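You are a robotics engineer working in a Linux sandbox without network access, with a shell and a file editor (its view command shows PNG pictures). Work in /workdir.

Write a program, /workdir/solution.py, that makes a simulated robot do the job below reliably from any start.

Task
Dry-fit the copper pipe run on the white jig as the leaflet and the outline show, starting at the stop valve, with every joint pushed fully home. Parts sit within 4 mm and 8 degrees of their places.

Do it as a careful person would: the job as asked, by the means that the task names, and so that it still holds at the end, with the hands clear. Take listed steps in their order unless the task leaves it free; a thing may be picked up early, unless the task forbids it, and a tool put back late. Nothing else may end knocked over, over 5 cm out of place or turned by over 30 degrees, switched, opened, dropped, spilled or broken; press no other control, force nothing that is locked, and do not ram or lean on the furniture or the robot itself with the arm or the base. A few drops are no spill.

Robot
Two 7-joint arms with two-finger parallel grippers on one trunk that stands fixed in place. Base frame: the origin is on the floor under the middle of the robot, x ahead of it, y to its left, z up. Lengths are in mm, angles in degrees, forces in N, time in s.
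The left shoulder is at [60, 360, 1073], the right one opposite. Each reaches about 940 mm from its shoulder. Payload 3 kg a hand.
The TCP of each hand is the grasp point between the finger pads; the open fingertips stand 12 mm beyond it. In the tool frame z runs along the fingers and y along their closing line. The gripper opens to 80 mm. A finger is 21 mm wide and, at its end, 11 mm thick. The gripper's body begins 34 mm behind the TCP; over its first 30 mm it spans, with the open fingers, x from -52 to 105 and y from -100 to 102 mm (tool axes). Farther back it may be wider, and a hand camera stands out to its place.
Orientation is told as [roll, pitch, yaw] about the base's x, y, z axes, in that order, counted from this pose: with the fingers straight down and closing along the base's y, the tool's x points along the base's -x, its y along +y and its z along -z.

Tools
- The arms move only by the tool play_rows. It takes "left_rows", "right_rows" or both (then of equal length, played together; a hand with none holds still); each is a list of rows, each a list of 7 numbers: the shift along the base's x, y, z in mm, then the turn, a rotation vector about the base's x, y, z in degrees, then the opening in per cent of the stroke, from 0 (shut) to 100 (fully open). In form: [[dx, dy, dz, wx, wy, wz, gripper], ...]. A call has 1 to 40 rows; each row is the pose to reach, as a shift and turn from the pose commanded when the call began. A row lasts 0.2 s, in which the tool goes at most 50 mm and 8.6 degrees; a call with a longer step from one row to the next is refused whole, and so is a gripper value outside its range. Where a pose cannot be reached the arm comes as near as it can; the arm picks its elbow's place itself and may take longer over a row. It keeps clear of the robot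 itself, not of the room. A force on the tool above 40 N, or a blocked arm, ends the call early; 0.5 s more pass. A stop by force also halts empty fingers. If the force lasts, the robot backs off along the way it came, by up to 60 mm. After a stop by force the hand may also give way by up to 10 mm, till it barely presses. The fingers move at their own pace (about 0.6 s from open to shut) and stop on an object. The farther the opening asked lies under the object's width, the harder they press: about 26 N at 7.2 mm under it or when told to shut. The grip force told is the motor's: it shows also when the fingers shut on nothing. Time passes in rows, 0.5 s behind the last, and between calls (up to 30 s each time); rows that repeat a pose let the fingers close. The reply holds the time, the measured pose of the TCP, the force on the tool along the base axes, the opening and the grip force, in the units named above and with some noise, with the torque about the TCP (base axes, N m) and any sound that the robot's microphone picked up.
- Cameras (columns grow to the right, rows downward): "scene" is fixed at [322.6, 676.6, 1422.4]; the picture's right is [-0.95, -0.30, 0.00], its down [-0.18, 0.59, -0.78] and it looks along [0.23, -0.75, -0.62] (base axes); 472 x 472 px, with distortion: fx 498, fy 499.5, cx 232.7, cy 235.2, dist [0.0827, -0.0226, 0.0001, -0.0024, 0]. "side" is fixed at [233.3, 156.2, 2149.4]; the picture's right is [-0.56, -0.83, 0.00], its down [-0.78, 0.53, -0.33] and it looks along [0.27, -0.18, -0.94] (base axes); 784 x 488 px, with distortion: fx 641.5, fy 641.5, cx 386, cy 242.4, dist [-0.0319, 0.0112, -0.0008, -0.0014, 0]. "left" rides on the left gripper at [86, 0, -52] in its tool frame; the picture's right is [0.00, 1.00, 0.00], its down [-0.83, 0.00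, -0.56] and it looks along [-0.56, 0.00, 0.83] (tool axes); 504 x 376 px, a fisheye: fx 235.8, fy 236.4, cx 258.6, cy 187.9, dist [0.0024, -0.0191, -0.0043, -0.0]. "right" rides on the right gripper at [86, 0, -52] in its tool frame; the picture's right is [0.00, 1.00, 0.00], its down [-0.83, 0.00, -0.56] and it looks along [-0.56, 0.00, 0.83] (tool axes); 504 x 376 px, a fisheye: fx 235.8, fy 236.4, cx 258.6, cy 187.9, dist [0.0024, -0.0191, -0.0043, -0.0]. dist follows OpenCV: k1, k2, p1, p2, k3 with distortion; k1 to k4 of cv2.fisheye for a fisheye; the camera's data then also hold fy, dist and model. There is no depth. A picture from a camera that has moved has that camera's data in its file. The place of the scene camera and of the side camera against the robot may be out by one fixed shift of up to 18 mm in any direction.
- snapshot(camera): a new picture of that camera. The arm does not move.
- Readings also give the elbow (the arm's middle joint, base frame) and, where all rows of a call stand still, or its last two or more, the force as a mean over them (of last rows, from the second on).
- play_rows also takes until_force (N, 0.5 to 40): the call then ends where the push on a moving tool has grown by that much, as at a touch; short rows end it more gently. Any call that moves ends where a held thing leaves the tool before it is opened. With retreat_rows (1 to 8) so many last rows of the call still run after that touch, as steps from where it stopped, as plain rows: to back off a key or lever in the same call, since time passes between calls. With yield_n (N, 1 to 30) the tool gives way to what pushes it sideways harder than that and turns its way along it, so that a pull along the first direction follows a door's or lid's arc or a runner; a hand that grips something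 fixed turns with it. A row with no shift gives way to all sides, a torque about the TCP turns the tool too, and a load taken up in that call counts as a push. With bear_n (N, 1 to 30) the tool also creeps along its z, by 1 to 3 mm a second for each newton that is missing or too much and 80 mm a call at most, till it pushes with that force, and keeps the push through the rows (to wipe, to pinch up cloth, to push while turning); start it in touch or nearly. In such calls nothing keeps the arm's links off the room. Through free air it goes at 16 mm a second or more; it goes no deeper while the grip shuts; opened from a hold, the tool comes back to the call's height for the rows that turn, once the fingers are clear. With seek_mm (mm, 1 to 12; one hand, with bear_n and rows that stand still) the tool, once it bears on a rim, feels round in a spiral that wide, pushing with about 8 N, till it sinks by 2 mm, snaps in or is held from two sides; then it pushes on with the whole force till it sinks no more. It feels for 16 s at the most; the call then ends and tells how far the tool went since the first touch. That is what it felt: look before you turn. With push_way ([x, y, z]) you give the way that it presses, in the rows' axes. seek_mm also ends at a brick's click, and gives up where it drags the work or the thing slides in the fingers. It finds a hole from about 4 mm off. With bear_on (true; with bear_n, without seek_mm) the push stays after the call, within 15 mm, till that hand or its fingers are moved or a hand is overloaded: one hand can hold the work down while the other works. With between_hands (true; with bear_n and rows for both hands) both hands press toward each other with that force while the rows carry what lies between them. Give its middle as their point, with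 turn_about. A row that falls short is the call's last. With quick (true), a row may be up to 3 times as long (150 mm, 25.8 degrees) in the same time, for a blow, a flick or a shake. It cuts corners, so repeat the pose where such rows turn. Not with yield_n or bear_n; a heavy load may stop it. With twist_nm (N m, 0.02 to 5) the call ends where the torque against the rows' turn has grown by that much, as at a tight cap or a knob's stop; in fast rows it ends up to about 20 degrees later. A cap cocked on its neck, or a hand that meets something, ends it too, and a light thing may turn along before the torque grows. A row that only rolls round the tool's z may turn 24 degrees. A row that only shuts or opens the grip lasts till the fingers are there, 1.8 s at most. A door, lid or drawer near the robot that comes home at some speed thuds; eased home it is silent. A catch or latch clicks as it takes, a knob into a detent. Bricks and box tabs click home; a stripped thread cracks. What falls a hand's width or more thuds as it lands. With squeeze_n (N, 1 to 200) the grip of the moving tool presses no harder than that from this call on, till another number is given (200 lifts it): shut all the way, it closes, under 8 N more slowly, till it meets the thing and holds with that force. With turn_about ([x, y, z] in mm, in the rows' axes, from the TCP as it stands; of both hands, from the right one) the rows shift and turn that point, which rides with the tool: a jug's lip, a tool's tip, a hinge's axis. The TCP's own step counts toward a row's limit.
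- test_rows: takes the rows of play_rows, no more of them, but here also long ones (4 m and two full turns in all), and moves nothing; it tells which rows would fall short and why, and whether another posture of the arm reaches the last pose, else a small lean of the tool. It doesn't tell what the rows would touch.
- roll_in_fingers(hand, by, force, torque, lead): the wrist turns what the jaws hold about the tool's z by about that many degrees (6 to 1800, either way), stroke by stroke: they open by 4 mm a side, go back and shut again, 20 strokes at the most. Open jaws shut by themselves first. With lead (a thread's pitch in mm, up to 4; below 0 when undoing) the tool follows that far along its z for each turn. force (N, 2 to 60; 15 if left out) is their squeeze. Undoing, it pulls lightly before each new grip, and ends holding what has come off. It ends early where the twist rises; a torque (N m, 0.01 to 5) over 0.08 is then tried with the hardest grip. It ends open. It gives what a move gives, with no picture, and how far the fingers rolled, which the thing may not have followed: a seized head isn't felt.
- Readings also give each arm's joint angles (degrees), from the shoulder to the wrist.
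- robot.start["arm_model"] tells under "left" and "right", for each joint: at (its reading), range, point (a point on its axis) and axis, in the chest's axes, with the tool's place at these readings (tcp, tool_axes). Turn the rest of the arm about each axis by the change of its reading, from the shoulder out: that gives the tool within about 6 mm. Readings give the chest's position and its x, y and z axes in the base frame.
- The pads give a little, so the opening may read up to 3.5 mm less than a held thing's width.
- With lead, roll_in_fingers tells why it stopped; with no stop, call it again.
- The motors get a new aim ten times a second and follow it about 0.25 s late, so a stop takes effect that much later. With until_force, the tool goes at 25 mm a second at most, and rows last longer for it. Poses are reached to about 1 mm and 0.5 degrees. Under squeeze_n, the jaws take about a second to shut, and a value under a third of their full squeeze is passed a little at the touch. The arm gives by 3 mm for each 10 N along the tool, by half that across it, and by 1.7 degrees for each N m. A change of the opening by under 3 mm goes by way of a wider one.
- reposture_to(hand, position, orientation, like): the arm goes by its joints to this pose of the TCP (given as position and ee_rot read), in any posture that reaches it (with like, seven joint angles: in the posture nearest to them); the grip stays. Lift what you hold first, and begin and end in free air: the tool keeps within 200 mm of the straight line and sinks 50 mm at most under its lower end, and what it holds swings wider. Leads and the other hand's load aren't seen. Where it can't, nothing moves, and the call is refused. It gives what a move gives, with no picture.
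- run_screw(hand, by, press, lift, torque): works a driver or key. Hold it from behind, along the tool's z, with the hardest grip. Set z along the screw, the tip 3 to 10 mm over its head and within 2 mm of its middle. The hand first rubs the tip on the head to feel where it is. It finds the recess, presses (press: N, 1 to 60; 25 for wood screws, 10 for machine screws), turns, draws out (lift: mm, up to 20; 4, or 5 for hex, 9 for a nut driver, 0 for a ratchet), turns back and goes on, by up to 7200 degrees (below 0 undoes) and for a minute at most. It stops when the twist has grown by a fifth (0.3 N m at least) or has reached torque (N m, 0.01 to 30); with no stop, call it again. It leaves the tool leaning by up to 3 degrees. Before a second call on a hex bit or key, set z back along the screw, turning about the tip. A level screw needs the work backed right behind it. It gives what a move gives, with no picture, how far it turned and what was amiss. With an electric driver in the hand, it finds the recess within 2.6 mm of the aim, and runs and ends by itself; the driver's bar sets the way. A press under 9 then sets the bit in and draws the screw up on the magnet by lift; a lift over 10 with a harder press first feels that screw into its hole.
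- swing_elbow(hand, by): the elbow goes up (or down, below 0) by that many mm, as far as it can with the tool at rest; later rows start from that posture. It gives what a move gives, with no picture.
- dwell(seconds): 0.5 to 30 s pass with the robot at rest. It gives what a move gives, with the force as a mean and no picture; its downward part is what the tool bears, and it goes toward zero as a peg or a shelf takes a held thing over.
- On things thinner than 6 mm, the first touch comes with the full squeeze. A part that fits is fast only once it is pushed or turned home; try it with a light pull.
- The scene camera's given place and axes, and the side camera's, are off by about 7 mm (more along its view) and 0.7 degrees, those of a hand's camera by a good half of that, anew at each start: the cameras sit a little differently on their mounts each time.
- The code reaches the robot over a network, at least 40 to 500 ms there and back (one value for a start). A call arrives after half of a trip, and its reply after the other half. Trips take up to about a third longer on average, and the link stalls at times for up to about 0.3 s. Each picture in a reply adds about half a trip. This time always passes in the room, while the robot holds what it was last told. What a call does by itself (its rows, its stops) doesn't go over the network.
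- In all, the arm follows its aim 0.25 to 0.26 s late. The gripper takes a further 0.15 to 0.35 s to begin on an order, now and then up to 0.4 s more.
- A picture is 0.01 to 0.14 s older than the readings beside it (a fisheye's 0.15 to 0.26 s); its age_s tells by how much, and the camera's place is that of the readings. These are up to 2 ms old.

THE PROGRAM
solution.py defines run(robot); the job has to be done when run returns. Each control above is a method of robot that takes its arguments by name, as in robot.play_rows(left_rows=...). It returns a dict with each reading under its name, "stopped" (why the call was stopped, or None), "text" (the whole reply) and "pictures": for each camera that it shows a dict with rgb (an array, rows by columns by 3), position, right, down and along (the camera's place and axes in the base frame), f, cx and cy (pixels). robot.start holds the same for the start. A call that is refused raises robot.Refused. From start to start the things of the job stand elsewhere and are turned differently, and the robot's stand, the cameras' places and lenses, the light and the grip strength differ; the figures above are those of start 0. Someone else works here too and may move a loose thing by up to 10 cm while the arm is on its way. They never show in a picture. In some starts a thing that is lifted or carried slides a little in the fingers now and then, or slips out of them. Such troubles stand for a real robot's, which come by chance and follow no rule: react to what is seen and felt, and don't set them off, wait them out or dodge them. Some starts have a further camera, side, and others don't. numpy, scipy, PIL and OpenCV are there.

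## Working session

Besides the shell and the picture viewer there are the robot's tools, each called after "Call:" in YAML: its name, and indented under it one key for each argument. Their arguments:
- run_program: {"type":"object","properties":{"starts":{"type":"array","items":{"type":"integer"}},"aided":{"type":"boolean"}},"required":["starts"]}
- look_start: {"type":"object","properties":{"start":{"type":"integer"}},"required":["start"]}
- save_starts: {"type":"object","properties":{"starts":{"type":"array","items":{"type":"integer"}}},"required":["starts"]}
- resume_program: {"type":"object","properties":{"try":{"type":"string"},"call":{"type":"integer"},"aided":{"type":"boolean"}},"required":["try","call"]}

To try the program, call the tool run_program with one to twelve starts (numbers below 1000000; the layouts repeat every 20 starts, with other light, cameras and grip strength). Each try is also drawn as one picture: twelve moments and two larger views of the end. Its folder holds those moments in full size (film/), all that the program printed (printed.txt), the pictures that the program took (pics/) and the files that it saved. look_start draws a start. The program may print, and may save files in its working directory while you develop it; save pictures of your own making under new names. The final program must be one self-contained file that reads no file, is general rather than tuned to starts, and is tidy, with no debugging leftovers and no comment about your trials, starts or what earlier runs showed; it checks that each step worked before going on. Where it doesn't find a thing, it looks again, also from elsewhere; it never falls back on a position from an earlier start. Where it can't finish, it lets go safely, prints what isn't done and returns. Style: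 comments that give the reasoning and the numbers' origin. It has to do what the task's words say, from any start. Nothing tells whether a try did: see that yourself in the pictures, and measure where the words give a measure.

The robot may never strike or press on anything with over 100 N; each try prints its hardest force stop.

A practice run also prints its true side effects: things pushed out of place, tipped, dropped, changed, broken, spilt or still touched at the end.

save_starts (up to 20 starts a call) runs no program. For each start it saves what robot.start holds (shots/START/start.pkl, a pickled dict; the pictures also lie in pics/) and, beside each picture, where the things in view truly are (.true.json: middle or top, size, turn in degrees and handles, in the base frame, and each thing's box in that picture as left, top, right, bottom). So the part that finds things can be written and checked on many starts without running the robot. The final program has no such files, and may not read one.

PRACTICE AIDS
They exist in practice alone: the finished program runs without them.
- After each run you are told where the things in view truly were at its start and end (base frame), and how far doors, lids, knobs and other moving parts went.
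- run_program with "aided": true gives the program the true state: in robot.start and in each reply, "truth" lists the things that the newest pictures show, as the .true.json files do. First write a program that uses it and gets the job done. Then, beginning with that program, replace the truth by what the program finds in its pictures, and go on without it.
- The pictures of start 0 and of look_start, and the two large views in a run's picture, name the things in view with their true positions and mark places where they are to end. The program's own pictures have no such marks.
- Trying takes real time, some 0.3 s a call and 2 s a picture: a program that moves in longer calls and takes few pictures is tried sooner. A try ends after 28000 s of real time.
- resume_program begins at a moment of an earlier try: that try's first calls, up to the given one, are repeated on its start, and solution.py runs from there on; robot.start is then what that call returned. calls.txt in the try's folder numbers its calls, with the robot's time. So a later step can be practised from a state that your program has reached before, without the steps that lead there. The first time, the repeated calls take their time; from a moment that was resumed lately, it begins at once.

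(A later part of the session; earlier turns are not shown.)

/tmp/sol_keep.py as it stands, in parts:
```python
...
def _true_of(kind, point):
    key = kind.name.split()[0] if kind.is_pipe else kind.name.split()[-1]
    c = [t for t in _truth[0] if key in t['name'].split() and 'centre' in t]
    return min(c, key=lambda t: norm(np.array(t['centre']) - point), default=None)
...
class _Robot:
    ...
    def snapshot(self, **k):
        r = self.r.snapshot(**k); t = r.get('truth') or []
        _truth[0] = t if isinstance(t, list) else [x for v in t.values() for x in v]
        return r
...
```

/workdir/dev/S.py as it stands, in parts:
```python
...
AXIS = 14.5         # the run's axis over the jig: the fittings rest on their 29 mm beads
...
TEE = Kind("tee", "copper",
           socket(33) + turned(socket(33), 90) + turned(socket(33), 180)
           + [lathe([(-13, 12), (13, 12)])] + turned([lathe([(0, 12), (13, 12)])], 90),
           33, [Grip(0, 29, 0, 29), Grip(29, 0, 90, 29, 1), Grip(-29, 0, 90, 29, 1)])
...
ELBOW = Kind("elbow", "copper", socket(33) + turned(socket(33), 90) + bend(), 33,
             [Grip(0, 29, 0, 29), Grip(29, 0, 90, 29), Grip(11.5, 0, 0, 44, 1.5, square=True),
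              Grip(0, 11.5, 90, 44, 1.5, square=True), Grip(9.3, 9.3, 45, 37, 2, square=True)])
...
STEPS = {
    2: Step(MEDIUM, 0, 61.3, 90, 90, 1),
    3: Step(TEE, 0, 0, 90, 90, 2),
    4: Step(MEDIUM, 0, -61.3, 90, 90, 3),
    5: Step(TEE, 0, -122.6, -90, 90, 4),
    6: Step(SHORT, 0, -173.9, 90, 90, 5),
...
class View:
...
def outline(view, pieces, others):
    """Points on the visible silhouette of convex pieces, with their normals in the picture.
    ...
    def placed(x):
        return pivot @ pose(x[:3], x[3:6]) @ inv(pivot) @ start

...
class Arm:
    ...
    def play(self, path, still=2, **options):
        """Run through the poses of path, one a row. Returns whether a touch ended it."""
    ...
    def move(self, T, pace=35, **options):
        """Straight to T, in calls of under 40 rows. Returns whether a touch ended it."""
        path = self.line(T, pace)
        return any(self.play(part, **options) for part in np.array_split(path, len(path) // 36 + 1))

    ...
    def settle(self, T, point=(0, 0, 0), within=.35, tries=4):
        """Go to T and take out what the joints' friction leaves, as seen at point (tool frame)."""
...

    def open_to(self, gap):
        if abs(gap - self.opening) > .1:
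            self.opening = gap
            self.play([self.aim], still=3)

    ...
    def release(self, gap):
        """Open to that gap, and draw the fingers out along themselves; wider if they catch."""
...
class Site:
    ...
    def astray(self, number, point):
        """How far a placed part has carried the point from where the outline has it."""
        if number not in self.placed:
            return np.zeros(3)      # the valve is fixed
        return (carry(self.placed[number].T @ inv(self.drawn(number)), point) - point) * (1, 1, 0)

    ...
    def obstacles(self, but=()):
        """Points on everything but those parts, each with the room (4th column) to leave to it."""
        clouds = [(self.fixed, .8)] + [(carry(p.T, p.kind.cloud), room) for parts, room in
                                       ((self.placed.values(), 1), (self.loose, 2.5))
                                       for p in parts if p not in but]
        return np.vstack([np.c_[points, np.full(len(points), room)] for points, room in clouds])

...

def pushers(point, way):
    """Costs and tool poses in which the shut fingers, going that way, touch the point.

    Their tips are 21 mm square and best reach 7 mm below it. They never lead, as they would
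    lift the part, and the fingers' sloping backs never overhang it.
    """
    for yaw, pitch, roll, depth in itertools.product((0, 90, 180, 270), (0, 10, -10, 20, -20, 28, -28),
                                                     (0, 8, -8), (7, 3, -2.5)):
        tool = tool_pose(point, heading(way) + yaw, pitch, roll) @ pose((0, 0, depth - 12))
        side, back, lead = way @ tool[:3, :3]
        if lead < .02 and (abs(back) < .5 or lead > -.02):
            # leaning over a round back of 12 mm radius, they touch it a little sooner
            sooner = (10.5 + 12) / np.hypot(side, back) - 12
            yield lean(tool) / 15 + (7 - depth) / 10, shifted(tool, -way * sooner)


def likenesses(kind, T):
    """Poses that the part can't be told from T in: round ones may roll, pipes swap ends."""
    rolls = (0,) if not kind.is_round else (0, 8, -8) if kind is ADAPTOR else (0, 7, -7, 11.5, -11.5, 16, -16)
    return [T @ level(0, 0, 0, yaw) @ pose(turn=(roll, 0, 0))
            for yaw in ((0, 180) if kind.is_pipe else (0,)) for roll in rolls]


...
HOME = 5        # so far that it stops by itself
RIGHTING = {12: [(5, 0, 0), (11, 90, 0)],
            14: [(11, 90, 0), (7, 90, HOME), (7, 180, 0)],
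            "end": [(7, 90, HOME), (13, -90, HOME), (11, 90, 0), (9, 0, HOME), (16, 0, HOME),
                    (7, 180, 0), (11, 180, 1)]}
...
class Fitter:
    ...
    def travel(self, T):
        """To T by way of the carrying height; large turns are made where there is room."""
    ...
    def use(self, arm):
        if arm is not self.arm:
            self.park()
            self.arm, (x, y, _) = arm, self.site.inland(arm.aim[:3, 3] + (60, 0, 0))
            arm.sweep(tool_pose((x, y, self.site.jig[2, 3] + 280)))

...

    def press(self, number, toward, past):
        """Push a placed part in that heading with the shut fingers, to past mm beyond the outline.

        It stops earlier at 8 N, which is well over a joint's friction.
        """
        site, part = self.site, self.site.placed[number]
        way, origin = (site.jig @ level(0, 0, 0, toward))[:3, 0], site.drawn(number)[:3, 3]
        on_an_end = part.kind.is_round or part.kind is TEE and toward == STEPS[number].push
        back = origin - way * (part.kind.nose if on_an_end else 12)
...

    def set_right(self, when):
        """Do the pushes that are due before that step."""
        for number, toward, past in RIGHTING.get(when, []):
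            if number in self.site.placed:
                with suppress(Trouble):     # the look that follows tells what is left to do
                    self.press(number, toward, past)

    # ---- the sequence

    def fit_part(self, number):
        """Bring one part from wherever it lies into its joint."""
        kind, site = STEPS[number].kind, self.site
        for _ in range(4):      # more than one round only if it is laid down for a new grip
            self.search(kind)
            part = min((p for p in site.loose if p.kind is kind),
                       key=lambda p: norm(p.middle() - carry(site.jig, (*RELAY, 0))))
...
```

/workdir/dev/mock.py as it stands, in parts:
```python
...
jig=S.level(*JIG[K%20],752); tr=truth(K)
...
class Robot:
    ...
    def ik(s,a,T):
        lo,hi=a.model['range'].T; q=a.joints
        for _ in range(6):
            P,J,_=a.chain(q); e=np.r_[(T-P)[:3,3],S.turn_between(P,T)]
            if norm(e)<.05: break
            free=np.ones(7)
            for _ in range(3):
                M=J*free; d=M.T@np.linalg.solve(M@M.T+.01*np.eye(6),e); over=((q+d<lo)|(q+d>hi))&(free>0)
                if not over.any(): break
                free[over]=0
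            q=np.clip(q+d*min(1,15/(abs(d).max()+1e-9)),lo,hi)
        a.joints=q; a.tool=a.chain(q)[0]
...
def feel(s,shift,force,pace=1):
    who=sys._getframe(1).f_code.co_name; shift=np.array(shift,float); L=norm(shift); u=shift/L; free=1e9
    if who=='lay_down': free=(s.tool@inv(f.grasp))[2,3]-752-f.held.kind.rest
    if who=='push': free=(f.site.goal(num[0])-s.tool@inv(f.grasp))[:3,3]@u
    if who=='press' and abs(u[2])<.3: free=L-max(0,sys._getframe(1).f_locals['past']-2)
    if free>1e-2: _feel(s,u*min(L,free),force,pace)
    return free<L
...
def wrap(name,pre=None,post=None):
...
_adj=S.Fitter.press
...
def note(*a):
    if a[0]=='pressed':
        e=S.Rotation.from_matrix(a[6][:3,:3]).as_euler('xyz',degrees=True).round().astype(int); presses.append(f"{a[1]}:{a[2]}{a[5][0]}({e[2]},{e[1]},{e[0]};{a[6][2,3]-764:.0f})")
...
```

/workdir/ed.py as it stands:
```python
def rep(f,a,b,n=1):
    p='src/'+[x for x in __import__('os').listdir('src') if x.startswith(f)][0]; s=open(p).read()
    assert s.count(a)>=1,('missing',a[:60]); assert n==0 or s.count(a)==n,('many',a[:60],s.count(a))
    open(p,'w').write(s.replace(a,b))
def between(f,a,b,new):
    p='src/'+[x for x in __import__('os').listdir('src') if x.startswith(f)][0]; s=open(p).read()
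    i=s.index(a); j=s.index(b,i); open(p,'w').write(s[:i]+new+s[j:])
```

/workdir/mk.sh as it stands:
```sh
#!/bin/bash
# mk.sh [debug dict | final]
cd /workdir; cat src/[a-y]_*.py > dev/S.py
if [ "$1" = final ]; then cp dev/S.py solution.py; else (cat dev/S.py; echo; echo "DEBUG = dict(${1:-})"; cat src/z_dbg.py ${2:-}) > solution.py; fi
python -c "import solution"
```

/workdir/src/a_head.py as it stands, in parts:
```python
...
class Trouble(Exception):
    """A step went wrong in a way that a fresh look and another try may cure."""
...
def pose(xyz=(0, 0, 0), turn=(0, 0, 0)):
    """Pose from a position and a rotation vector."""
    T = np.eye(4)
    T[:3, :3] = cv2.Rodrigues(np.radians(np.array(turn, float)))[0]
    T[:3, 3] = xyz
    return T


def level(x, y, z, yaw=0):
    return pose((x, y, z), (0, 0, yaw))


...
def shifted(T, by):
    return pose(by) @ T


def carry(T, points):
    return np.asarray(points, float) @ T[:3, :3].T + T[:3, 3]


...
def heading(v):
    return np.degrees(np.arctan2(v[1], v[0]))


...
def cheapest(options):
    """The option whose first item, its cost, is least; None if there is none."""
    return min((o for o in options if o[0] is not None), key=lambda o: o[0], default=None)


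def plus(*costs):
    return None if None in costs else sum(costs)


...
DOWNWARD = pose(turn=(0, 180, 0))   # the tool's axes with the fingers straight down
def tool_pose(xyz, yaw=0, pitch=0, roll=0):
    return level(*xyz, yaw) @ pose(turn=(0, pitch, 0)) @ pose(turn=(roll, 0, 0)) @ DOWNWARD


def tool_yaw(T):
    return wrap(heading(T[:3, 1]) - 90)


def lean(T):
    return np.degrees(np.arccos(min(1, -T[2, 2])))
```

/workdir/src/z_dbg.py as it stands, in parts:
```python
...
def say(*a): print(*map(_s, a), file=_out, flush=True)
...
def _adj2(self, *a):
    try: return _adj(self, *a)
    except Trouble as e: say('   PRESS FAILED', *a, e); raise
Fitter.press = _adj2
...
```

```bash
cd /workdir; cat src/f_site.py; awk '/JIG/{exit} {print}' runs/035_start3/trace.txt | cut -c1-200 | tail -75
```

```text
# ------------------------------------------------------------------ what is where

CORNERS = np.array(list(itertools.product((0, 1), repeat=3)))
# Rise, roll and pitch of a part that has come to lie on a rail, a saddle or another part.
TIPPED = [(5, 0, 0), (14, 0, 0), *((rise, *turn) for rise, a in ((4, 10), (10, 22))
                                   for turn in ((a, 0), (-a, 0), (0, a), (0, -a)))]


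class Part:
    def __init__(self, kind, T):
        self.kind, self.T = kind, T
        self.relays = 0         # how often it was laid down for a new grip

    def pieces(self):
        return [carry(self.T, p) for p in self.kind.pieces]

    def middle(self):
        return carry(self.T, self.kind.middle)

    def points(self, scale=1):
        """Some points on it, spread out from its middle by that factor."""
        return self.middle() + scale * (carry(self.T, self.kind.cloud[::5]) - self.middle())


def grid(low, high, step=3):
    axes = [np.linspace(a, b, int((b - a) / step) + 2) for a, b in zip(low, high)]
    return np.stack(np.meshgrid(*axes), -1).reshape(-1, 3)


class Site:
    """The work place as last seen: jig, kit board, wall, leaflet and parts."""

    def __init__(self, jig):
        self.jig = jig
        self.boards = [(jig, *PLATE)]   # frame on its top, low and high corner
        self.walls = []
        self.loose, self.placed = [], {}
        self.misses = []                # tool poses where a grasp or a move failed, each with a radius
        self.ghosts = []                # parts that a closer look didn't bear out
        self.valve = [carry(jig, piece) for piece in VALVE]
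        self.valve_socket = carry(jig @ level(0, 0, AXIS, 90), lathe([(88, AXIS), (120, AXIS)]))
        saddle = np.vstack([grid((-3, 12, 0), (3, 16, 15)), grid((-3, -16, 0), (3, -12, 15))])
        self.fixed = np.vstack([carry(jig @ level(x, y, 0, a), saddle) for x, y, a in SADDLES]
                               + [carry(jig, grid(p[0], p[-1], 7)) for p in VALVE])

    def kit(self):
        """The kit board's corners, if it is known, a little wider for parts on its edge."""
        return [carry(frame, box((*(low - 10), 0), (*(high + 10), 0))) for frame, low, high in self.boards[1:]]

    def add_rails(self):
        """Round parts come between two rails, 32 mm long and 6 mm high, which stay behind.

        The rails all run as the pipes lie. They sit up to 7 mm off the part's middle, a pipe's
        toward the middle of the board. One mm more in height covers the calibration's error.
        """
        ways = [p.T[:3, 0] for p in self.loose if p.kind.is_pipe]
        way = max(ways, key=lambda w: sum(abs(w @ other) for other in ways), default=self.jig[:3, 0])
        for part in (p for p in self.loose if p.kind.is_round):
            frame = level(*part.T[:2, 3], self.ground(part.T[:3, 3]), heading(way))
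            inward = np.sign(carry(inv(frame), self.boards[-1][0][:3, 3])[0])
            ends = sorted((23 * inward, -(11 if part.kind.is_pipe else 23) * inward))
            rails = [grid((ends[0], y, 7), (ends[1], y + 5, 7)) for y in (12, -17)]
            self.fixed = np.vstack([self.fixed, carry(frame, np.vstack(rails))])

    def ground(self, points):
        height = np.full(np.shape(points)[:-1], self.jig[2, 3] - TABLE_TO_JIG)
        for frame, low, high in self.boards:
            xy = carry(inv(frame), points)[..., :2]
            height[((xy > low) & (xy < high)).all(-1)] = frame[2, 3]
        return height

    def lay(self, kind, xy, yaw, dip=None):
        """The pose of a part that lies at xy; on flat ground, unless its dip is given."""
        tilt = pose(turn=(0, kind.dips[0] if dip is None else dip, 0))
        rest = -carry(tilt, np.vstack(kind.pieces))[:, 2].min()
        return level(*xy, self.ground(np.r_[xy, 0]) + rest, yaw) @ tilt

    def stand(self, kind, xy):
        """The two poses of a small part that has fallen and stands on end at xy."""
        return [pose((*xy, self.ground(np.r_[xy, 0]) + kind.nose), (0, a, 0)) for a in (90, -90)]

    def drawn(self, number):
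        """The place of a step's part on the outline."""
        step = STEPS[number]
        return self.jig @ level(step.x, step.y, AXIS, step.yaw)

    def saddle(self, number):
        """The middle of the saddle that a step's part lies in; None if it isn't a pipe."""
        step = STEPS[number]
        x, y, _ = min(SADDLES, key=lambda s: np.hypot(s[0] - step.x, s[1] - step.y))
        return carry(self.jig, (x, y, AXIS)) if step.kind.is_pipe else None

    def way(self, number):
        """The direction in which a step's part is pushed home."""
        return (self.jig @ level(0, 0, 0, STEPS[number].push))[:3, 0]

    def astray(self, number, point):
        """How far a placed part has carried the point from where the outline has it."""
        if number not in self.placed:
            return np.zeros(3)      # the valve is fixed
        return (carry(self.placed[number].T @ inv(self.drawn(number)), point) - point) * (1, 1, 0)

    def goal(self, number):
        """Where a step's part is at home, in line with the part that it joins."""
        step, drawn = STEPS[number], self.drawn(number)
        mouth = drawn[:3, 3] + self.way(number) * (step.kind.nose - step.kind.depth)
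        return shifted(drawn, self.astray(step.joins, mouth))

    def others(self, part):
        """The pieces of all coloured things near the part."""
        near = [p for p in [*self.loose, *self.placed.values()]
                if p is not part and norm(p.middle() - part.middle()) < 190]
        return [piece for p in near for piece in p.pieces()] + [self.valve_socket]

    def obstacles(self, but=()):
        """Points on everything but those parts, each with the room (4th column) to leave to it."""
        clouds = [(self.fixed, .8)] + [(carry(p.T, p.kind.cloud), room) for parts, room in
                                       ((self.placed.values(), 1), (self.loose, 2.5))
                                       for p in parts if p not in but]
        return np.vstack([np.c_[points, np.full(len(points), room)] for points, room in clouds])

    def clearance(self, T, gap, obstacles):
        """The least spare room round the hand at T; below 0 it would be too close."""
        boxes = hand_boxes(gap)
        corners = carry(T, boxes[:, CORNERS, range(3)].reshape(-1, 3))
        room = [(corners[:, 2] - self.ground(corners)).min() - 1.2]
        room += [((corners - point) @ normal).min() - 6 for point, normal, end in self.walls
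                 if T[1, 3] > end - 130]
        if min(room) >= 0:
            near = obstacles[(abs(obstacles[:, :2] - T[:2, 3]) < 130).all(1)]
            local = carry(inv(T), near[:, :3])[:, None]
            beyond = np.maximum(boxes[:, 0] - local, local - boxes[:, 1])
            apart = norm(np.maximum(beyond, 0), axis=2) + np.minimum(beyond.max(2), 0)  # < 0 inside
            room.append((apart.min(1) - near[:, 3]).min(initial=50))
        return min(room)

    def cost(self, arm, T, gaps, obstacles, slack=0):
        """How unwelcome it is for that arm to stand at T, with the fingers at each of the gaps.

        None if it can't. slack is how many mm of the margins may be used up.
        """
        strain = arm.strain(T, slack)
        # The wrist's housing and the forearm's end reach about 100 mm from the wrist's centre.
        # A hand that leans far twists the forearm, which then bulges out farther.
        bulge = 120 - 4 * slack + 3 * max(0, lean(T) - 35)
        if strain is None or any((arm.wrist(T)[0] - w.point) @ w.normal < bulge for w in self.walls):
            return None
        room = np.inf
        for gap in gaps:
            room = min(room, self.clearance(T, min(gap, 80), obstacles) + slack)
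            if room < 0:
                return None
        missed = sum(norm(T[:3, 3] - M[:3, 3]) < near and norm(turn_between(T, M)) < 15
                     for M, near in self.misses)
        return strain + .5 / (1 + room) + 2 * missed

    def inland(self, point):
        """The nearest place where a hand may turn freely, clear of wall, leaflet and valve."""
        point = np.array(point)
        for wall in [Wall(carry(self.jig, (0, 130, 0)), -self.jig[:3, 1]), *self.walls]:
            away = unit(wall.normal * (1, 1, 0))
            point += away * max(0, 140 - (point - wall.point) @ away)
        return point


def resting_pose(site, part, views):
    """What a loose part really is and how it rests, by close views; and that fit's quality."""
    kind, others = part.kind, site.others(part)

    def merit(found):   # the outline of a small round part is much the same end for end
        mouth = np.clip(.1 * hollowness(views, kind, found[0]), -.2, .2) if kind.is_small else 0
        return found[1] * filling(views[0], kind, found[0]) ** .5 + mouth

    def flat(T, yaw=0, slide=0):
        dip = min(kind.dips, key=lambda d: abs(np.sin(np.radians(d)) + T[2, 0]))
        return site.lay(kind, carry(T, (slide, 0, 0))[:2], heading(T[:3, 0]) + yaw, dip)

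    def slid(T, rise=2):
        return fit(kind, T, views, others, levelled(T), (10, 10, rise, .1, .1, 20), 7)

    def free(T):
        return fit(kind, T, views, others, T @ pose(kind.middle), lying(kind, 3), 5)

    starts = [flat(part.T, yaw) for yaw in (range(0, 360, 45) if kind.is_small else (0, -7, 7))]
    starts += [flat(part.T, 0, slide) for slide in (-9, 9) if kind.is_pipe]
    T, quality = max(map(slid, starts), key=merit)
    starts = [T] + [shifted(T, rise * UP) @ pose(turn=(roll, pitch, 0))
                    for rise, roll, pitch in TIPPED if quality < .65 and not (roll and kind.is_round)]
    tipped, better = free(max(map(free, starts), key=lambda found: found[1])[0])
    if len(kind.dips) > 1:      # the free fit tells which of them it has
        T, quality = slid(flat(tipped))
    # A tee's or an elbow's tilt is seen to 3 degrees. A round part counts as tipped, or as
    # lying on something, only if that fits clearly better.
    if (better > quality + .08 or abs(flat(T)[2, 3] - T[2, 3]) > 3
            or not kind.is_round and norm(turn_between(flat(tipped), tipped)) > 5):
        T, quality = tipped, better
    else:
        T, _ = fit(kind, flat(T), views, others, flat(T), (3, 3, .1, .1, .1, 5), 2)
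    if kind.is_small:   # standing on end it looks much the same, but shows no mouth at its side
        doubt = .06 * max(hollowness(views, kind, T), .5)
        T, quality = max([(T, quality), *(slid(S, .5) for S in site.stand(kind, T[:2, 3]))],
                         key=lambda found: found[1] - doubt * on_end(found[0]))
    # From afar, a gleam can hide a pipe's end or a tee's third socket.
    rivals = [(other, *fit(other, T @ move, views, others, T, lying(other, 1), 4))
              for other, move in lookalikes(kind)]
    note("measured", quality, better)
    kind, T, quality = max([(kind, T, quality), *(r for r in rivals if r[2] > .5)],
                           key=lambda r: r[2] * sum(filling(view, *r[:2]) for view in views))
    return Part(kind, T), quality


1655s measure [1] stop end [530.9 -590.4 768.2 0.0 3.0 -172.1] 0.45 # 283 true [1.1 0.4 0.8] -85.00 93
1655s plan [2] 13 0 right [-0.0 -1.1 6.4 0.0 -10.0 90.0] at [530.6 -590.6 774.7 3.0 1.5 -82.0] relay [471.7 -101.4 771.3 -8.0 1.5 -0.2]
   pick # 284 0.86 [-0.1 0.6 -0.0 -0.0 -0.0 -0.7]
1682s grip [0] 24.60
1688s PRINT Step 13: the right arm didn't get there: stopped in row 10 (right hand): the held thing left the tool; the commanded pose is now the measured one.
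1700s take_stock [1] 15 v 95 shor(645,-599,4) thre(452,-597,-178) adap(452,-531,-176) stop(579,-287,-65)
   seen 12 0.83 gap -0.60 [-0.2 -2.3 -0.0 -0.0 -0.0 0.1] # 286 true [-0.1 -1.7 0.2] 0.00
   measured 0.72 0.72
1725s measure [2] stop end [573.2 -285.5 767.7 -0.0 -6.9 110.7] 0.47 # 301 true [0.8 -0.5 0.3] -161.00 86
1725s plan [1] 13 0 right [-2.0 -0.0 8.0 0.0 -0.0 180.0] at [574.3 -288.3 775.4 0.0 6.9 -69.3]
   pick # 302 0.84 [-0.0 -0.1 -0.0 -0.0 -0.0 -0.1]
1753s grip [0] 28.60
   hold 0.98 2.29 [-4.3 1.0 2.1 -0.0 5.0 -0.8] # 303 true [-1.8 0.7 0.4] 89
   fair 0.95
   tight [-1.1 0.7 0.1 -0.0 0.1 -0.1]
   in [20.5 -0.2 0.4]
1798s insert [1] 13
   seen 13 0.78 gap -0.38 [-0.3 -2.4 -0.0 -0.0 -0.0 1.2] # 309 true [-0.0 -2.5 1.2] 1.00
   seen 7 0.92 gap -0.45 [0.1 0.4 -0.1 0.0 -0.0 1.9] # 313 true [0.6 -0.9 0.2] 1.00
   measured 0.91 0.90
1844s measure [2] short pipe [644.5 -598.6 764.3 -0.0 0.0 4.9] 0.60 # 327 true [0.5 -0.4 0.7] -85.00 90
1844s plan [9] 14 0 right [0.0 -0.6 3.3 0.0 10.0 -90.0] at [644.5 -598.5 767.7 -0.0 -1.5 -85.1] relay [471.7 -102.3 765.7 0.0 -1.5 180.0]
   pick # 328 0.88 [0.6 -0.6 -0.0 -0.0 0.0 -0.0]
1884s grip [0] 75.50
   measured 0.92 0.92
1924s measure [2] short pipe [471.7 -101.8 762.2 -0.0 0.0 -90.1] 0.60 # 340 true [1.3 -0.2 0.8] 180.00 90
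1924s plan [1] 14 0 left [29.0 0.0 3.4 0.0 -0.0 0.0] at [471.7 -130.8 765.6 -0.0 0.0 -90.1]
   pick # 341 0.99 [-0.4 0.9 -0.0 -0.0 0.0 -0.0]
1985s grip [0] 20.80
   hold 0.93 0.79 [0.4 0.3 -0.6 -0.0 -0.6 0.3] # 342 true [0.3 0.5 -1.5] 90
   fair 0.92
   tight [0.3 0.3 -0.2 -0.0 -0.3 0.3]
     straight [-0.0 -0.0 0.5] [7.1 0.0 0.4] [0.2 0.4 -0.6]
   in [22.2 0.2 0.6]
2029s insert [1] 14
   seen 14 0.87 gap -1.25 [3.7 -0.1 0.0 0.0 0.0 0.9] # 348 true [2.6 -0.6 0.2] 0.00
   measured 0.71 0.72
2096s measure [2] adaptor [451.4 -531.3 767.2 0.0 -3.0 -175.5] 0.56 # 363 true [1.6 0.3 0.8] -85.00 87
2096s plan [2] 15 0 right [-19.5 -0.0 8.0 0.0 -0.0 180.0] at [471.3 -529.8 774.1 -0.0 3.0 4.5]
   pick # 364 0.71 [-0.4 -0.0 -0.0 -0.0 -0.0 0.2]
2120s grip [0] 19.30
2123s PRINT Step 15: the right arm didn't get there: stopped in row 2 (right hand): the held thing left the tool; the commanded pose is now the measured one.
2134s take_stock [1] 14 v 114 thre(452,-597,-178)
   seen 14 0.84 gap -1.98 [3.3 -0.2 0.0 -0.0 -0.0 2.1] # 366 true [2.6 -0.6 0.2] 0.00
2164s take_stock [1] 15 v 116 thre(452,-597,-178) adap(461,-529,-175)
   measured 0.66 0.68
2180s measure [1] adaptor [460.4 -529.5 767.2 0.0 -3.0 -174.9] 0.30 # 381 true [1.6 0.5 0.8] -85.00 85
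2180s plan [2] 15 0 right [-19.5 -0.0 8.0 0.0 -0.0 180.0] at [480.2 -527.7 774.1 -0.0 3.0 5.1]
   pick # 382 0.76 [-0.3 0.0 -0.0 -0.0 -0.0 0.5]
2200s grip [0] 19.50
   hold 0.76 3.00 [-2.6 0.0 0.8 0.0 2.8 0.9] # 383 true [-0.3 -0.5 -0.3] 90
   fair 0.60
2212s PRINT The adaptor has slid by 3 mm in the fingers.
   tight [-2.7 0.1 1.0 0.0 2.8 0.9]
     stop [17.3 -0.3 -1.1] [0.2 1.6 -4.3]
   in [17.3 -0.2 -1.2]
2245s insert [1] 15
   seen 15 0.86 gap -1.88 [2.4 -1.5 -0.0 0.0 -0.0 -0.5] # 390 true [2.4 -1.5 1.2] 1.00
   measured 0.89 0.87
2278s measure [2] thread cap [450.9 -597.4 766.4 0.0 0.0 5.8] 0.74 # 405 true [1.1 0.4 0.6] -85.00 89
2278s plan [3] 16 0 right [0.0 -1.2 3.2 0.0 20.0 -90.0] at [450.9 -597.6 769.8 -0.0 4.0 -84.2] relay [471.8 -102.3 767.7 -0.0 4.0 -0.0]
   pick # 406 0.82 [0.4 0.6 0.0 0.0 -0.0 -0.7]
2309s grip [0] 17.70
   measured 1.00 1.00
2342s measure [2] thread cap [472.0 -102.9 764.5 0.0 0.0 89.6] 0.71 # 419 true [-0.0 -0.1 0.5] 0.00 89
2342s plan [1] 16 0 left [-3.9 0.0 7.9 0.0 10.0 180.0] at [472.0 -106.7 772.3 -0.0 10.0 -90.4]
   pick # 420 1.00 [0.3 -0.3 0.0 0.0 0.0 -0.0]
2397s grip [0] 25.50
   hold 0.93 0.34 [1.3 -0.1 -1.1 0.0 0.9 0.0] # 421 true [-0.6 -0.4 -0.1] 89
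   fair 0.93
   tight [0.2 -0.1 -0.1 0.0 0.1 0.0]
   in [15.0 -0.4 -0.3]
2437s insert [1] 16
   seen 16 0.98 gap -1.54 [3.5 -1.4 0.0 -0.0 0.0 0.5] # 427 true [2.9 -1.5 -0.8] 1.00
       2:(0.0,-0.3;1) 3:(1.2,0.0;0) 4:(0.0,0.3;-1) 5:(-1.2,0.6;0) 6:(0.0,-0.1;2) 7:(2.2,-0.1;1) 8:(1.3,0.0;0) 9:(1.1,0.0;0) 10:(-1.3,-0.4;-1) 11:(-0.4,-1.7;-2) 12:(0.4,-1.7;-1) 13:(0.4,-2.5;0) 14:(2.3
```

```bash
cd /workdir; cp -r src src_bak5; cat > /tmp/e1.py <<'EOF'
from ed import *
between('g', 'def pushers(point, way):', 'def likenesses', '''def pushers(point, way):
    """Costs and tool poses in which the shut fingers, going that way, touch the point.

    Their tips are 21 mm square and best reach 7 mm below it. They never lead, as they would
    lift the part. A finger's back is flat only near its tip, so it pushes upright and from higher up.
    """
    for yaw, pitch, roll, depth in itertools.product((0, 90, 180, 270), (0, 10, -10, 20, -20, 28, -28),
                                                     (0, 8, -8), (7, 3, -2.5)):
        tool = tool_pose(point, heading(way) + yaw, pitch, roll) @ pose((0, 0, depth - 12))
        side, back, lead = way @ tool[:3, :3]
        if lead < .02 and (abs(back) < .5 or lead > -.02 and depth < 0):
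            # leaning over a sleeve of 12.5 mm radius, they touch it a little sooner
            sooner = (10.5 + 12.5) / np.hypot(side, back) - 12.5
            yield lean(tool) / 15 + (7 - depth) / 10, shifted(tool, -way * sooner)


''')
between('h', '    def press(self, number, toward, past):', '    # ---- the sequence', '''    def press(self, number, toward, past, force=4):
        """Push a placed part in that heading with the shut fingers, to past mm beyond the outline.

        It stops earlier at that force. The joints hold by less than 1 N, so parts that spring
        back from a push fly out of them: the push is light, and is eased off slowly.
        """
        site, kind, drawn = self.site, STEPS[number].kind, self.site.drawn(number)
        way, origin = (site.jig @ level(0, 0, 0, toward))[:3, 0], drawn[:3, 3]
        on_an_end = kind.is_round or kind is TEE and toward == STEPS[number].push
        back = origin - way * (kind.nose if on_an_end else 12.5)
        if kind is ELBOW:   # on the other socket's sleeve, as the round knee would slip aside
            back = back + 10 * (drawn[:3, 0] + drawn[:3, 1] - way)
        lag = max(0, -site.astray(number, origin) @ way) + 7    # it may have moved since it was seen
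        everything, others = site.obstacles() + (0, 0, 0, 1.5), site.obstacles(but=site.placed.values())
        options = []
        for arm, (cost, touch) in itertools.product(self.arms, pushers(back, way)):
            cost += 3 * (arm is not self.arm) + abs(wrap(tool_yaw(touch) - tool_yaw(arm.aim))) / 180
            if not options or cost < cheapest(options)[0]:
                cost = plus(cost, site.cost(arm, shifted(touch, -way * lag), [0], everything),
                            site.cost(arm, shifted(touch, way * min(past, 2)), [0], others))
                options += [(cost, arm, touch)] * (cost is not None)
        if not options:
            raise Trouble(f"the fingers don't get behind the {kind.name}")
        _, arm, touch = cheapest(options)
        self.use(arm)
        start = shifted(touch, -way * lag)
        arm.opening = 0
        self.travel(start @ pose((0, 0, -45)))
        arm.settle(start @ pose((0, 0, -30)), within=.6, tries=2)
        if arm.feel(start[:3, 2] * 30, 7, pace=3):
            site.misses.append((start, 2))
            arm.release(0)
            raise Trouble(f"the fingers met something behind the {kind.name}")
        arm.creep(shifted(touch, way * past), way, force)
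        note("pressed", number, toward, (arm.tool - touch)[:3, 3] @ way, arm.force @ way, arm.side, touch @ DOWNWARD)
        arm.move(shifted(arm.aim, -way * (3 + force / 3)), pace=.25, still=0)
        arm.release(0)

    def set_right(self, when, nudges=True):
        """Do the pushes that are due before that step; without nudges, only those that close joints."""
        for number, toward, past in RIGHTING.get(when, []):
            if number in self.site.placed and (past == HOME or nudges):
                with suppress(Trouble):     # the look that follows tells what is left to do
                    self.press(number, toward, past, 4 if past == HOME else 2)

''')
rep('e', '''    def open_to(self, gap):''', '''    def creep(self, T, way, force):
        """Go that way in steps of 0.6 mm till abreast of T, or till the push has grown by force.

        Read at rest, the force is good to 0.3 N, and a step adds no more than about 2 N.
        """
        self.play([self.aim], still=3)
        rest = self.force
        for _ in range(50):
            if (T - self.tool)[:3, 3] @ way < .5 or (rest - self.force) @ way > force:
                break
            self.play([shifted(self.aim, .6 * way)], still=3)

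    def open_to(self, gap):''')
rep('h', '''        for _ in range(3):
            if gap < .7:
                return
            self.press(number, STEPS[number].push, HOME)''', '''        for force in (4, 7, 10):
            if gap < .7:
                return
            self.press(number, STEPS[number].push, HOME, force)''')
rep('h', '''        for _ in range(3):
            self.set_right("end")''', '''        for nudges in (True, True, False):
            self.set_right("end", nudges)''')
rep('z_dbg', '''    try: return _adj(self, *a)
''', '''    try:
        _adj(self, *a); self.robot.snapshot(camera='scene'); out = []
        for n in self.site.placed:
            k = STEPS[n].kind; m = carry(level(*(np.round((self.site.jig[:2, 3] - (12, 11)) / 50) * 50 + (12, 11)), 752) @ level(STEPS[n].x, STEPS[n].y, AXIS, STEPS[n].yaw), k.middle); t = _true_of(k, m)
            if t and n > 2 and not k.is_pipe: out.append(f"{n}:({t['centre'][0] - m[0]:.1f},{t['centre'][1] - m[1]:.1f})")
        say('       now', *out)
''')
EOF
python /tmp/e1.py 2>&1 || PYTHONPATH=$PYTHONPATH:/workdir python /tmp/e1.py; ./mk.sh; cat dev/mall.sh; sed -n 1,200p dev/mock.py 2>/dev/null | head -120; ls dev
```

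```text
export OMP_NUM_THREADS=1 OPENBLAS_NUM_THREADS=1; mkdir -p /tmp/mk; cd /workdir
echo "$@" | tr ' ' '\n' | xargs -P2 -I{} sh -c 'python dev/mock.py {} > /tmp/mk/{} 2>&1'
for k in "$@"; do cat /tmp/mk/$k | cut -c1-700; done
"""kinematic mock: python dev/mock.py K [seed]"""
import sys;sys.path.insert(0,'dev')
import S,pickle,time,traceback; import numpy as np
from numpy.linalg import norm,inv
from t1 import truth
K=int(sys.argv[1]); rng=np.random.default_rng(int(sys.argv[2]) if len(sys.argv)>2 else 0); VERB=len(sys.argv)>3
JIG={0:(662,161),1:(662,61),2:(612,111),3:(562,11),4:(512,111),5:(562,161),6:(612,161),7:(512,111),8:(712,61),9:(612,161),10:(512,61),11:(512,111),12:(612,161),13:(562,11),14:(562,161),15:(562,161),16:(712,111),17:(612,161),18:(512,161),19:(712,161)}
jig=S.level(*JIG[K%20],752); tr=truth(K)
KINDS={'short':S.SHORT,'medium':S.MEDIUM,'long':S.LONG,'tee':S.TEE,'elbow':S.ELBOW,'end':S.STOP_END,'adaptor':S.ADAPTOR,'cap':S.CAP}
pipes=[t for t in tr if t['name'].endswith('copper pipe')]; byaw=pipes[0]['yaw']+90
board=S.level(*np.mean([t['centre'] for t in pipes],0)[:2],754,byaw)@S.pose((-87,0,0)); size=np.array([305.,340])
leaf=[t for t in tr if 'leaflet' in t['name']]
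lf=S.level(*leaf[0]['centre'][:2],740,leaf[0]['yaw']+90)@S.pose((-96.5,0,0)) if leaf else jig@S.level(rng.uniform(165,180),-170,-12,rng.uniform(-4,4))
leaflet=S.Wall(lf[:3,3],lf[:3,:3]@S.unit(np.array([-1,0,.36])),lf[1,3]-(210 if leaf else 300)); wall=S.Wall(S.carry(jig,(0,-696,-12)),np.array([0,1.,0]))
world=S.Site(jig); world.boards.append((board,-size/2,size/2)); world.walls=[wall]
for t in tr:
    k=next((KINDS[w] for w in t['name'].split() if w in KINDS),None)
    if k and 'board' not in t['name'] and 'leaflet' not in t['name']:
        yaw=t['yaw']+90 if k.is_pipe else t['yaw']-90 if k.is_round else t['yaw']
        T=S.level(*t['centre'],yaw)@S.pose(-k.middle*(1,1,0)); world.loose.append(S.Part(k,world.lay(k,T[:2,3],yaw)))
        if not k.is_round and t['tilt']>3: world.loose[-1].T=S.shifted(world.loose[-1].T,(0,0,-6))@S.pose(turn=np.array([1,-1,0])*t['tilt']*.707)
world.add_rails()
worst={}; cur=['']
def mark(name,v):
    if v<worst.get(name,(1e9,))[0]: worst[name]=(round(float(v)),cur[0],[f.name for f in traceback.extract_stack() if f.filename.endswith('S.py')][-5:-1])
def pts(a,joints):
    m=a.model; T=a.chest; out=[]
    for p,ax,t in zip(m['point'],S.unit(m['axis']),joints-m['at']):
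        out.append((S.carry(T,p),T[:3,:3]@ax)); T=T@S.pose(p,ax*t)@S.pose(-p)
    return out
def wc(a,joints):
    (p,u),(q,v)=pts(a,joints)[4:6]; return p+u*((q-p)@u)
def caps(a):
    T,_,el=a.chain(a.joints); w=wc(a,a.joints)
    return np.vstack([np.linspace(el,w,5),S.carry(T,[(0,0,-70),(0,0,-150),(0,0,-230)])])
class Robot:
    class Refused(Exception): pass
    def __init__(s):
        s.start=pickle.load(open(f'shots/{K%20}/start.pkl','rb')); s.t=0; s.A={k:S.Arm(s,k) for k in ('left','right')}
        for k,a in s.A.items(): a.tool=a.chain(a.joints)[0]; a.aim=a.tool
        s.start=dict(s.start,**s.reply())
    def reply(s,stopped=None):
        r=dict(time=s.t,stopped=stopped,text='')
        for k,a in s.A.items():
            r[k+'_position']=a.tool[:3,3]; r[k+'_ee_rot']=S.Rotation.from_matrix((a.tool@S.DOWNWARD)[:3,:3]).as_euler('xyz',degrees=True)
            r[k+'_width']=a.width; r[k+'_joint angles']=a.joints; r[k+'_force']=np.zeros(3)
        return r
    def watch(s,a,fast):
        T,_,el=a.chain(a.joints); lo,hi=a.model['range'].T
        mark('elbow-wall',(el-wall[0])@wall[1]-120); mark('wrist-wall',(wc(a,a.joints)-wall[0])@wall[1]-105); mark('wrist-table',wc(a,a.joints)[2]-770-100)
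        mark('limit',np.minimum(a.joints-lo,hi-a.joints).min())
        corners=S.carry(T,S.hand_boxes(a.width)[:,S.CORNERS,range(3)].reshape(-1,3))
        mark('hand-wall',((corners-wall[0])@wall[1]).min())
        c=corners[(corners[:,2]<1005)&(corners[:,1]>leaflet.end)]
        if len(c): mark('hand-leaflet',((c-leaflet[0])@leaflet[1]).min())
        o=s.A['left' if a.side=='right' else 'right']; mark('hands',norm(caps(a)[:,None]-caps(o),axis=2).min())
        if fast and f.site and f.site.loose and T[2,3]<900:
            ob=f.site.obstacles(); w=f.site.walls; f.site.walls=[]
            mark('room',f.site.clearance(T,a.width,ob)); f.site.walls=w
            if f.held and a.side==f.arm.side:
                c=S.carry(T@inv(f.grasp),f.held.kind.cloud[::6]); near=ob[(abs(ob[:,:2]-T[:2,3])<130).all(1),:3]
                if len(near) and c[:,2].min()>775: mark('load',S.cKDTree(near).query(c)[0].min())
    def ik(s,a,T):
        lo,hi=a.model['range'].T; q=a.joints
        for _ in range(6):
            P,J,_=a.chain(q); e=np.r_[(T-P)[:3,3],S.turn_between(P,T)]
            if norm(e)<.05: break
            free=np.ones(7)
            for _ in range(3):
                M=J*free; d=M.T@np.linalg.solve(M@M.T+.01*np.eye(6),e); over=((q+d<lo)|(q+d>hi))&(free>0)
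                if not over.any(): break
                free[over]=0
            q=np.clip(q+d*min(1,15/(abs(d).max()+1e-9)),lo,hi)
        a.joints=q; a.tool=a.chain(q)[0]
    def play_rows(s,left_rows=None,right_rows=None,**o):
        a=s.A['left' if left_rows else 'right']; rows=np.array(left_rows or right_rows); A=a.aim; d=np.diff(np.vstack([np.zeros(7),rows]),axis=0)
        assert len(rows)<=40 and norm(d[:,:3],axis=1).max()<50 and 0<=rows[:,6].min() and rows[:,6].max()<=100,rows
        for r,dd in zip(rows,d):
            T=S.pose(turn=r[3:6])@A; T[:3,3]=A[:3,3]+r[:3]
            assert norm(S.turn_between(a.aim,T))<8.6
            a.aim=T; s.t+=.2
            if norm(dd[:6])>0 and ('until_force' not in o or r is rows[-1] or (r==rows[-1]).all()): s.ik(a,T); s.watch(a,norm(dd[:3])>11)
            a.width=r[6]*.8 if r[6]>0 or not ('squeeze_n' in o or f.held) else gripw[0]-2
        s.t+=.8
        return s.reply()
    def reposture_to(s,hand,position,orientation,like):
        a=s.A[hand]; a.joints=np.clip(like,*a.model['range'].T); s.ik(a,a.aim); s.watch(a,False); s.t+=2; count['repost']+=1; return s.reply()
    def dwell(s,seconds): s.t+=seconds+.3; return s.reply()
gripw=[0]; count=S.Counter()
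class V:
    def __init__(s,arm): s.place=s.reported=arm.tool@S.CAMERA; s.hand=[]; s.maps={}; s.data={'rgb':0}; count['look']+=1
    def plan(s,*a): return np.full((4,3),100),np.ones(4,bool)
S.Arm.look=lambda s,b=():V(s)
S.View=lambda d:None
S.find_jig=lambda v,h:(1,jig); S.locate=lambda v,j:(0,0); S.calibrate=lambda j,sh:(print('shots',len(sh)) if len(sh)<18 else 0,(jig,[np.eye(4)]*2))[1]
S.find_board=lambda v,t:(board,size,wall); S.find_leaflet=lambda v,t:[leaflet]
S.filling=lambda *a:1; S.hollowness=lambda *a:0; S.note=lambda *a:None
S.resting_pose=lambda site,p,v:(p,.8)
def fit(kind,start,*a,**k):
    fr=sys._getframe(1)
    while fr.f_code.co_name.startswith('<'): fr=fr.f_back
    if fr.f_code.co_name=='measure':
        p=fr.f_locals['part']; return p.T,.8*(kind is p.kind)
    return start,.8
S.fit=fit
def stock(s,view,centre,half=200):
    if not s.site.loose and not s.site.placed: s.site.loose=list(world.loose)
S.Fitter.take_stock=stock
_feel=S.Arm.feel
def feel(s,shift,force,pace=1):
    who=sys._getframe(1).f_code.co_name; shift=np.array(shift,float); L=norm(shift); u=shift/L; free=1e9
    if who=='lay_down': free=(s.tool@inv(f.grasp))[2,3]-752-f.held.kind.rest
    if who=='push': free=(f.site.goal(num[0])-s.tool@inv(f.grasp))[:3,3]@u
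    if who=='press' and abs(u[2])<.3: free=L-max(0,sys._getframe(1).f_locals['past']-2)
    if free>1e-2: _feel(s,u*min(L,free),force,pace)
    return free<L
S.Arm.feel=feel
num=[0]
def wrap(name,pre=None,post=None):
    g=getattr(S.Fitter,name)
S.py
b1.py
b2.py
ba0.py
ba1.py
base0.py
cal1.py
cal2.py
cal3.py
cal4.py
cal5.py
cal6.py
cam0.py
ctx.py
dbg.py
e2.py
e3.py
e4.py
e5.py
e6.py
h1.py
h2.py
h3.py
h4.py
k1.py
lay.pkl
lay.py
m1.py
m10.py
m2.py
m3.py
m4.py
m5.py
m6.py
m7.py
m8.py
m9.py
mall.sh
mock.py
outl.pkl
ov1.py
p1.py
p2.py
p3.py
p4.py
sf.py
st.py
t1.py
t2.py
t3.py
t4.py
t5.py
t6.py
t7.py
w1.py
x0.pkl
x1.py
x2.py
x3.py
```

```bash
cd /workdir; sed -n 120,200p dev/mock.py; nproc; time bash dev/mall.sh 13 3
```

```text
    g=getattr(S.Fitter,name)
    def h(s,*a,**k):
        if pre: pre(*a)
        t=time.process_time()
        try: r=g(s,*a,**k)
        finally: cpu[name]+=time.process_time()-t
        if post: post(r,*a)
        return r
    setattr(S.Fitter,name,h)
cpu=S.Counter(); plans=[]
wrap('grip',lambda t,w,n:gripw.__setitem__(0,w))
wrap('do_step',lambda n,a:(num.__setitem__(0,n),cur.__setitem__(0,n)))
wrap('finish',lambda:cur.__setitem__(0,'fin'))
wrap('plan',post=lambda r,p,n,sl=0:plans.append(f"{n}{r[0].side[0]}{'>' if r[3] is not None else ''}{'/'*(r[1].width==37)}{'!'*sl}"))
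wrap('viewpoint'); wrap('press')
_ca=S.Arm.check_arrival
def ca(s):
    T=s.aim
    try: _ca(s)
    except S.Trouble: print('  REACH',cur[0],s.side,[x.name for x in traceback.extract_stack() if x.filename.endswith('S.py')][-6:],np.r_[T[:3,3],S.Rotation.from_matrix((T@S.DOWNWARD)[:3,:3]).as_euler('xyz',degrees=True)].round(),s.joints.round(),s.strain(T)); raise
S.Arm.check_arrival=ca
_adj=S.Fitter.press
def adj(s,*a):
    try: return _adj(s,*a)
    except S.Trouble as e: print('  press',a,e); raise
S.Fitter.press=adj
R=Robot(); f=S.Fitter(R)
_seat=S.Fitter.seat
def seat(s,n):
    _seat(s,n)
    try: s.press(n,S.STEPS[n].push,S.HOME)
    except S.Trouble: pass
S.Fitter.seat=seat
def note(*a):
    if a[0]=='pressed':
        e=S.Rotation.from_matrix(a[6][:3,:3]).as_euler('xyz',degrees=True).round().astype(int); presses.append(f"{a[1]}:{a[2]}{a[5][0]}({e[2]},{e[1]},{e[0]};{a[6][2,3]-764:.0f})")
presses=[]; S.note=note
if __name__=='__main__':
    S.Fitter.look_over=lambda s,*a:sys.exit('FAILED '+' '.join(plans)); print('==',K,JIG[K%20]); t0=time.process_time(); f.run()
    print(' '.join(plans),f'| sim {R.t:.0f}s cpu {time.process_time()-t0:.0f}',dict(count),{k:round(v) for k,v in cpu.items() if k in('plan','viewpoint','press')})
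    print(' '.join(presses))
    lim={'elbow-wall':30,'wrist-wall':10,'wrist-table':10,'limit':2,'hand-wall':6,'hand-leaflet':5,'hands':230,'room':2,'load':5}
    print({k:v[0] for k,v in worst.items()})
    for k,v in worst.items():
        if v[0]<lim[k]: print('  !!',k,v)
2
== 13 (562, 11)
The run is fitted and checked.
2r 3r 4r 5r 6r 7r 8r 9r 10r 11r> 11r 12r 13r> 13r 14r> 14l 15r 16r> 16l | sim 3031s cpu 98 {'repost': 187, 'look': 119} {'viewpoint': 12, 'plan': 39, 'press': 10}
2:90r(90,0,0;8) 3:90r(90,0,0;8) 4:90r(90,0,0;8) 5:90r(0,0,0;17) 6:90r(90,0,0;8) 7:90r(90,0,0;8) 8:0r(180,0,0;8) 9:0r(180,0,0;8) 10:180r(0,0,0;8) 11:180r(0,0,0;8) 5:0r(0,0,0;8) 11:90r(90,0,0;8) 12:-90r(90,0,-8;7) 13:-90r(90,0,-8;7) 11:90r(90,0,0;8) 7:90r(90,0,0;8) 7:180r(0,0,0;8) 14:0l(180,0,0;8) 15:0r(180,-10,0;7) 16:0l(180,0,0;8) 7:90l(-90,-10,0;7) 13:-90l(-90,0,8;7) 11:90l(-90,-10,8;7) 9:0l(0,0,0;8) 16:0l(0,0,0;8) 7:180l(0,0,-8;7) 11:180l(0,-10,-8;7)
{'elbow-wall': 160, 'wrist-wall': 48, 'wrist-table': 84, 'limit': 1, 'hand-wall': 20, 'hands': 288, 'hand-leaflet': 7, 'room': 8, 'load': 16}
  !! limit (1, 5, ['measure', 'look_at', 'travel', 'sweep'])
== 3 (562, 11)
The run is fitted and checked.
2r 3r 4r 5r 6r 7r 8r 9r 10r 11r> 11r 12r 13r> 13r 14r> 14l 15r 16r> 16l | sim 3038s cpu 98 {'repost': 181, 'look': 119} {'viewpoint': 12, 'plan': 39, 'press': 10}
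2:90r(90,0,0;8) 3:90r(90,0,0;8) 4:90r(90,0,0;8) 5:90r(0,0,0;17) 6:90r(90,0,0;8) 7:90r(90,0,0;8) 8:0r(180,0,0;8) 9:0r(180,0,0;8) 10:180r(0,0,0;8) 11:180r(0,0,0;8) 5:0r(0,0,0;8) 11:90r(90,0,0;8) 12:-90r(90,0,-8;7) 13:-90r(90,0,-8;7) 11:90r(90,0,0;8) 7:90r(90,0,0;8) 7:180r(0,0,0;8) 14:0l(180,0,0;8) 15:0r(180,-10,0;7) 16:0l(180,0,0;8) 7:90l(-90,-10,0;7) 13:-90l(-90,0,8;7) 11:90l(-90,0,8;7) 9:0l(180,0,0;8) 16:0l(180,0,0;8) 7:180l(180,0,8;7) 11:180l(0,-10,-8;7)
{'elbow-wall': 175, 'wrist-wall': 43, 'wrist-table': 84, 'limit': 11, 'hand-wall': 11, 'hand-leaflet': 7, 'hands': 288, 'room': 8, 'load': 16}
real	1m38.943s
user	3m16.261s
sys	0m0.162s
```

```bash
cd /workdir; rm -rf /tmp/mock_ws; mkdir -p /tmp/mock_ws; cp -r dev /tmp/mock_ws/; ln -s /workdir/shots /tmp/mock_ws/shots; cd /tmp/mock_ws; export OMP_NUM_THREADS=1 OPENBLAS_NUM_THREADS=1; nohup sh -c 'for k in 0 1 2 4 5 6 7 8 9 10 11 12 14 15 16 17 18 19; do nice python dev/mock.py $k > /tmp/mk/$k 2>&1; done' >/dev/null 2>&1 &
```

```text
(no output)
```

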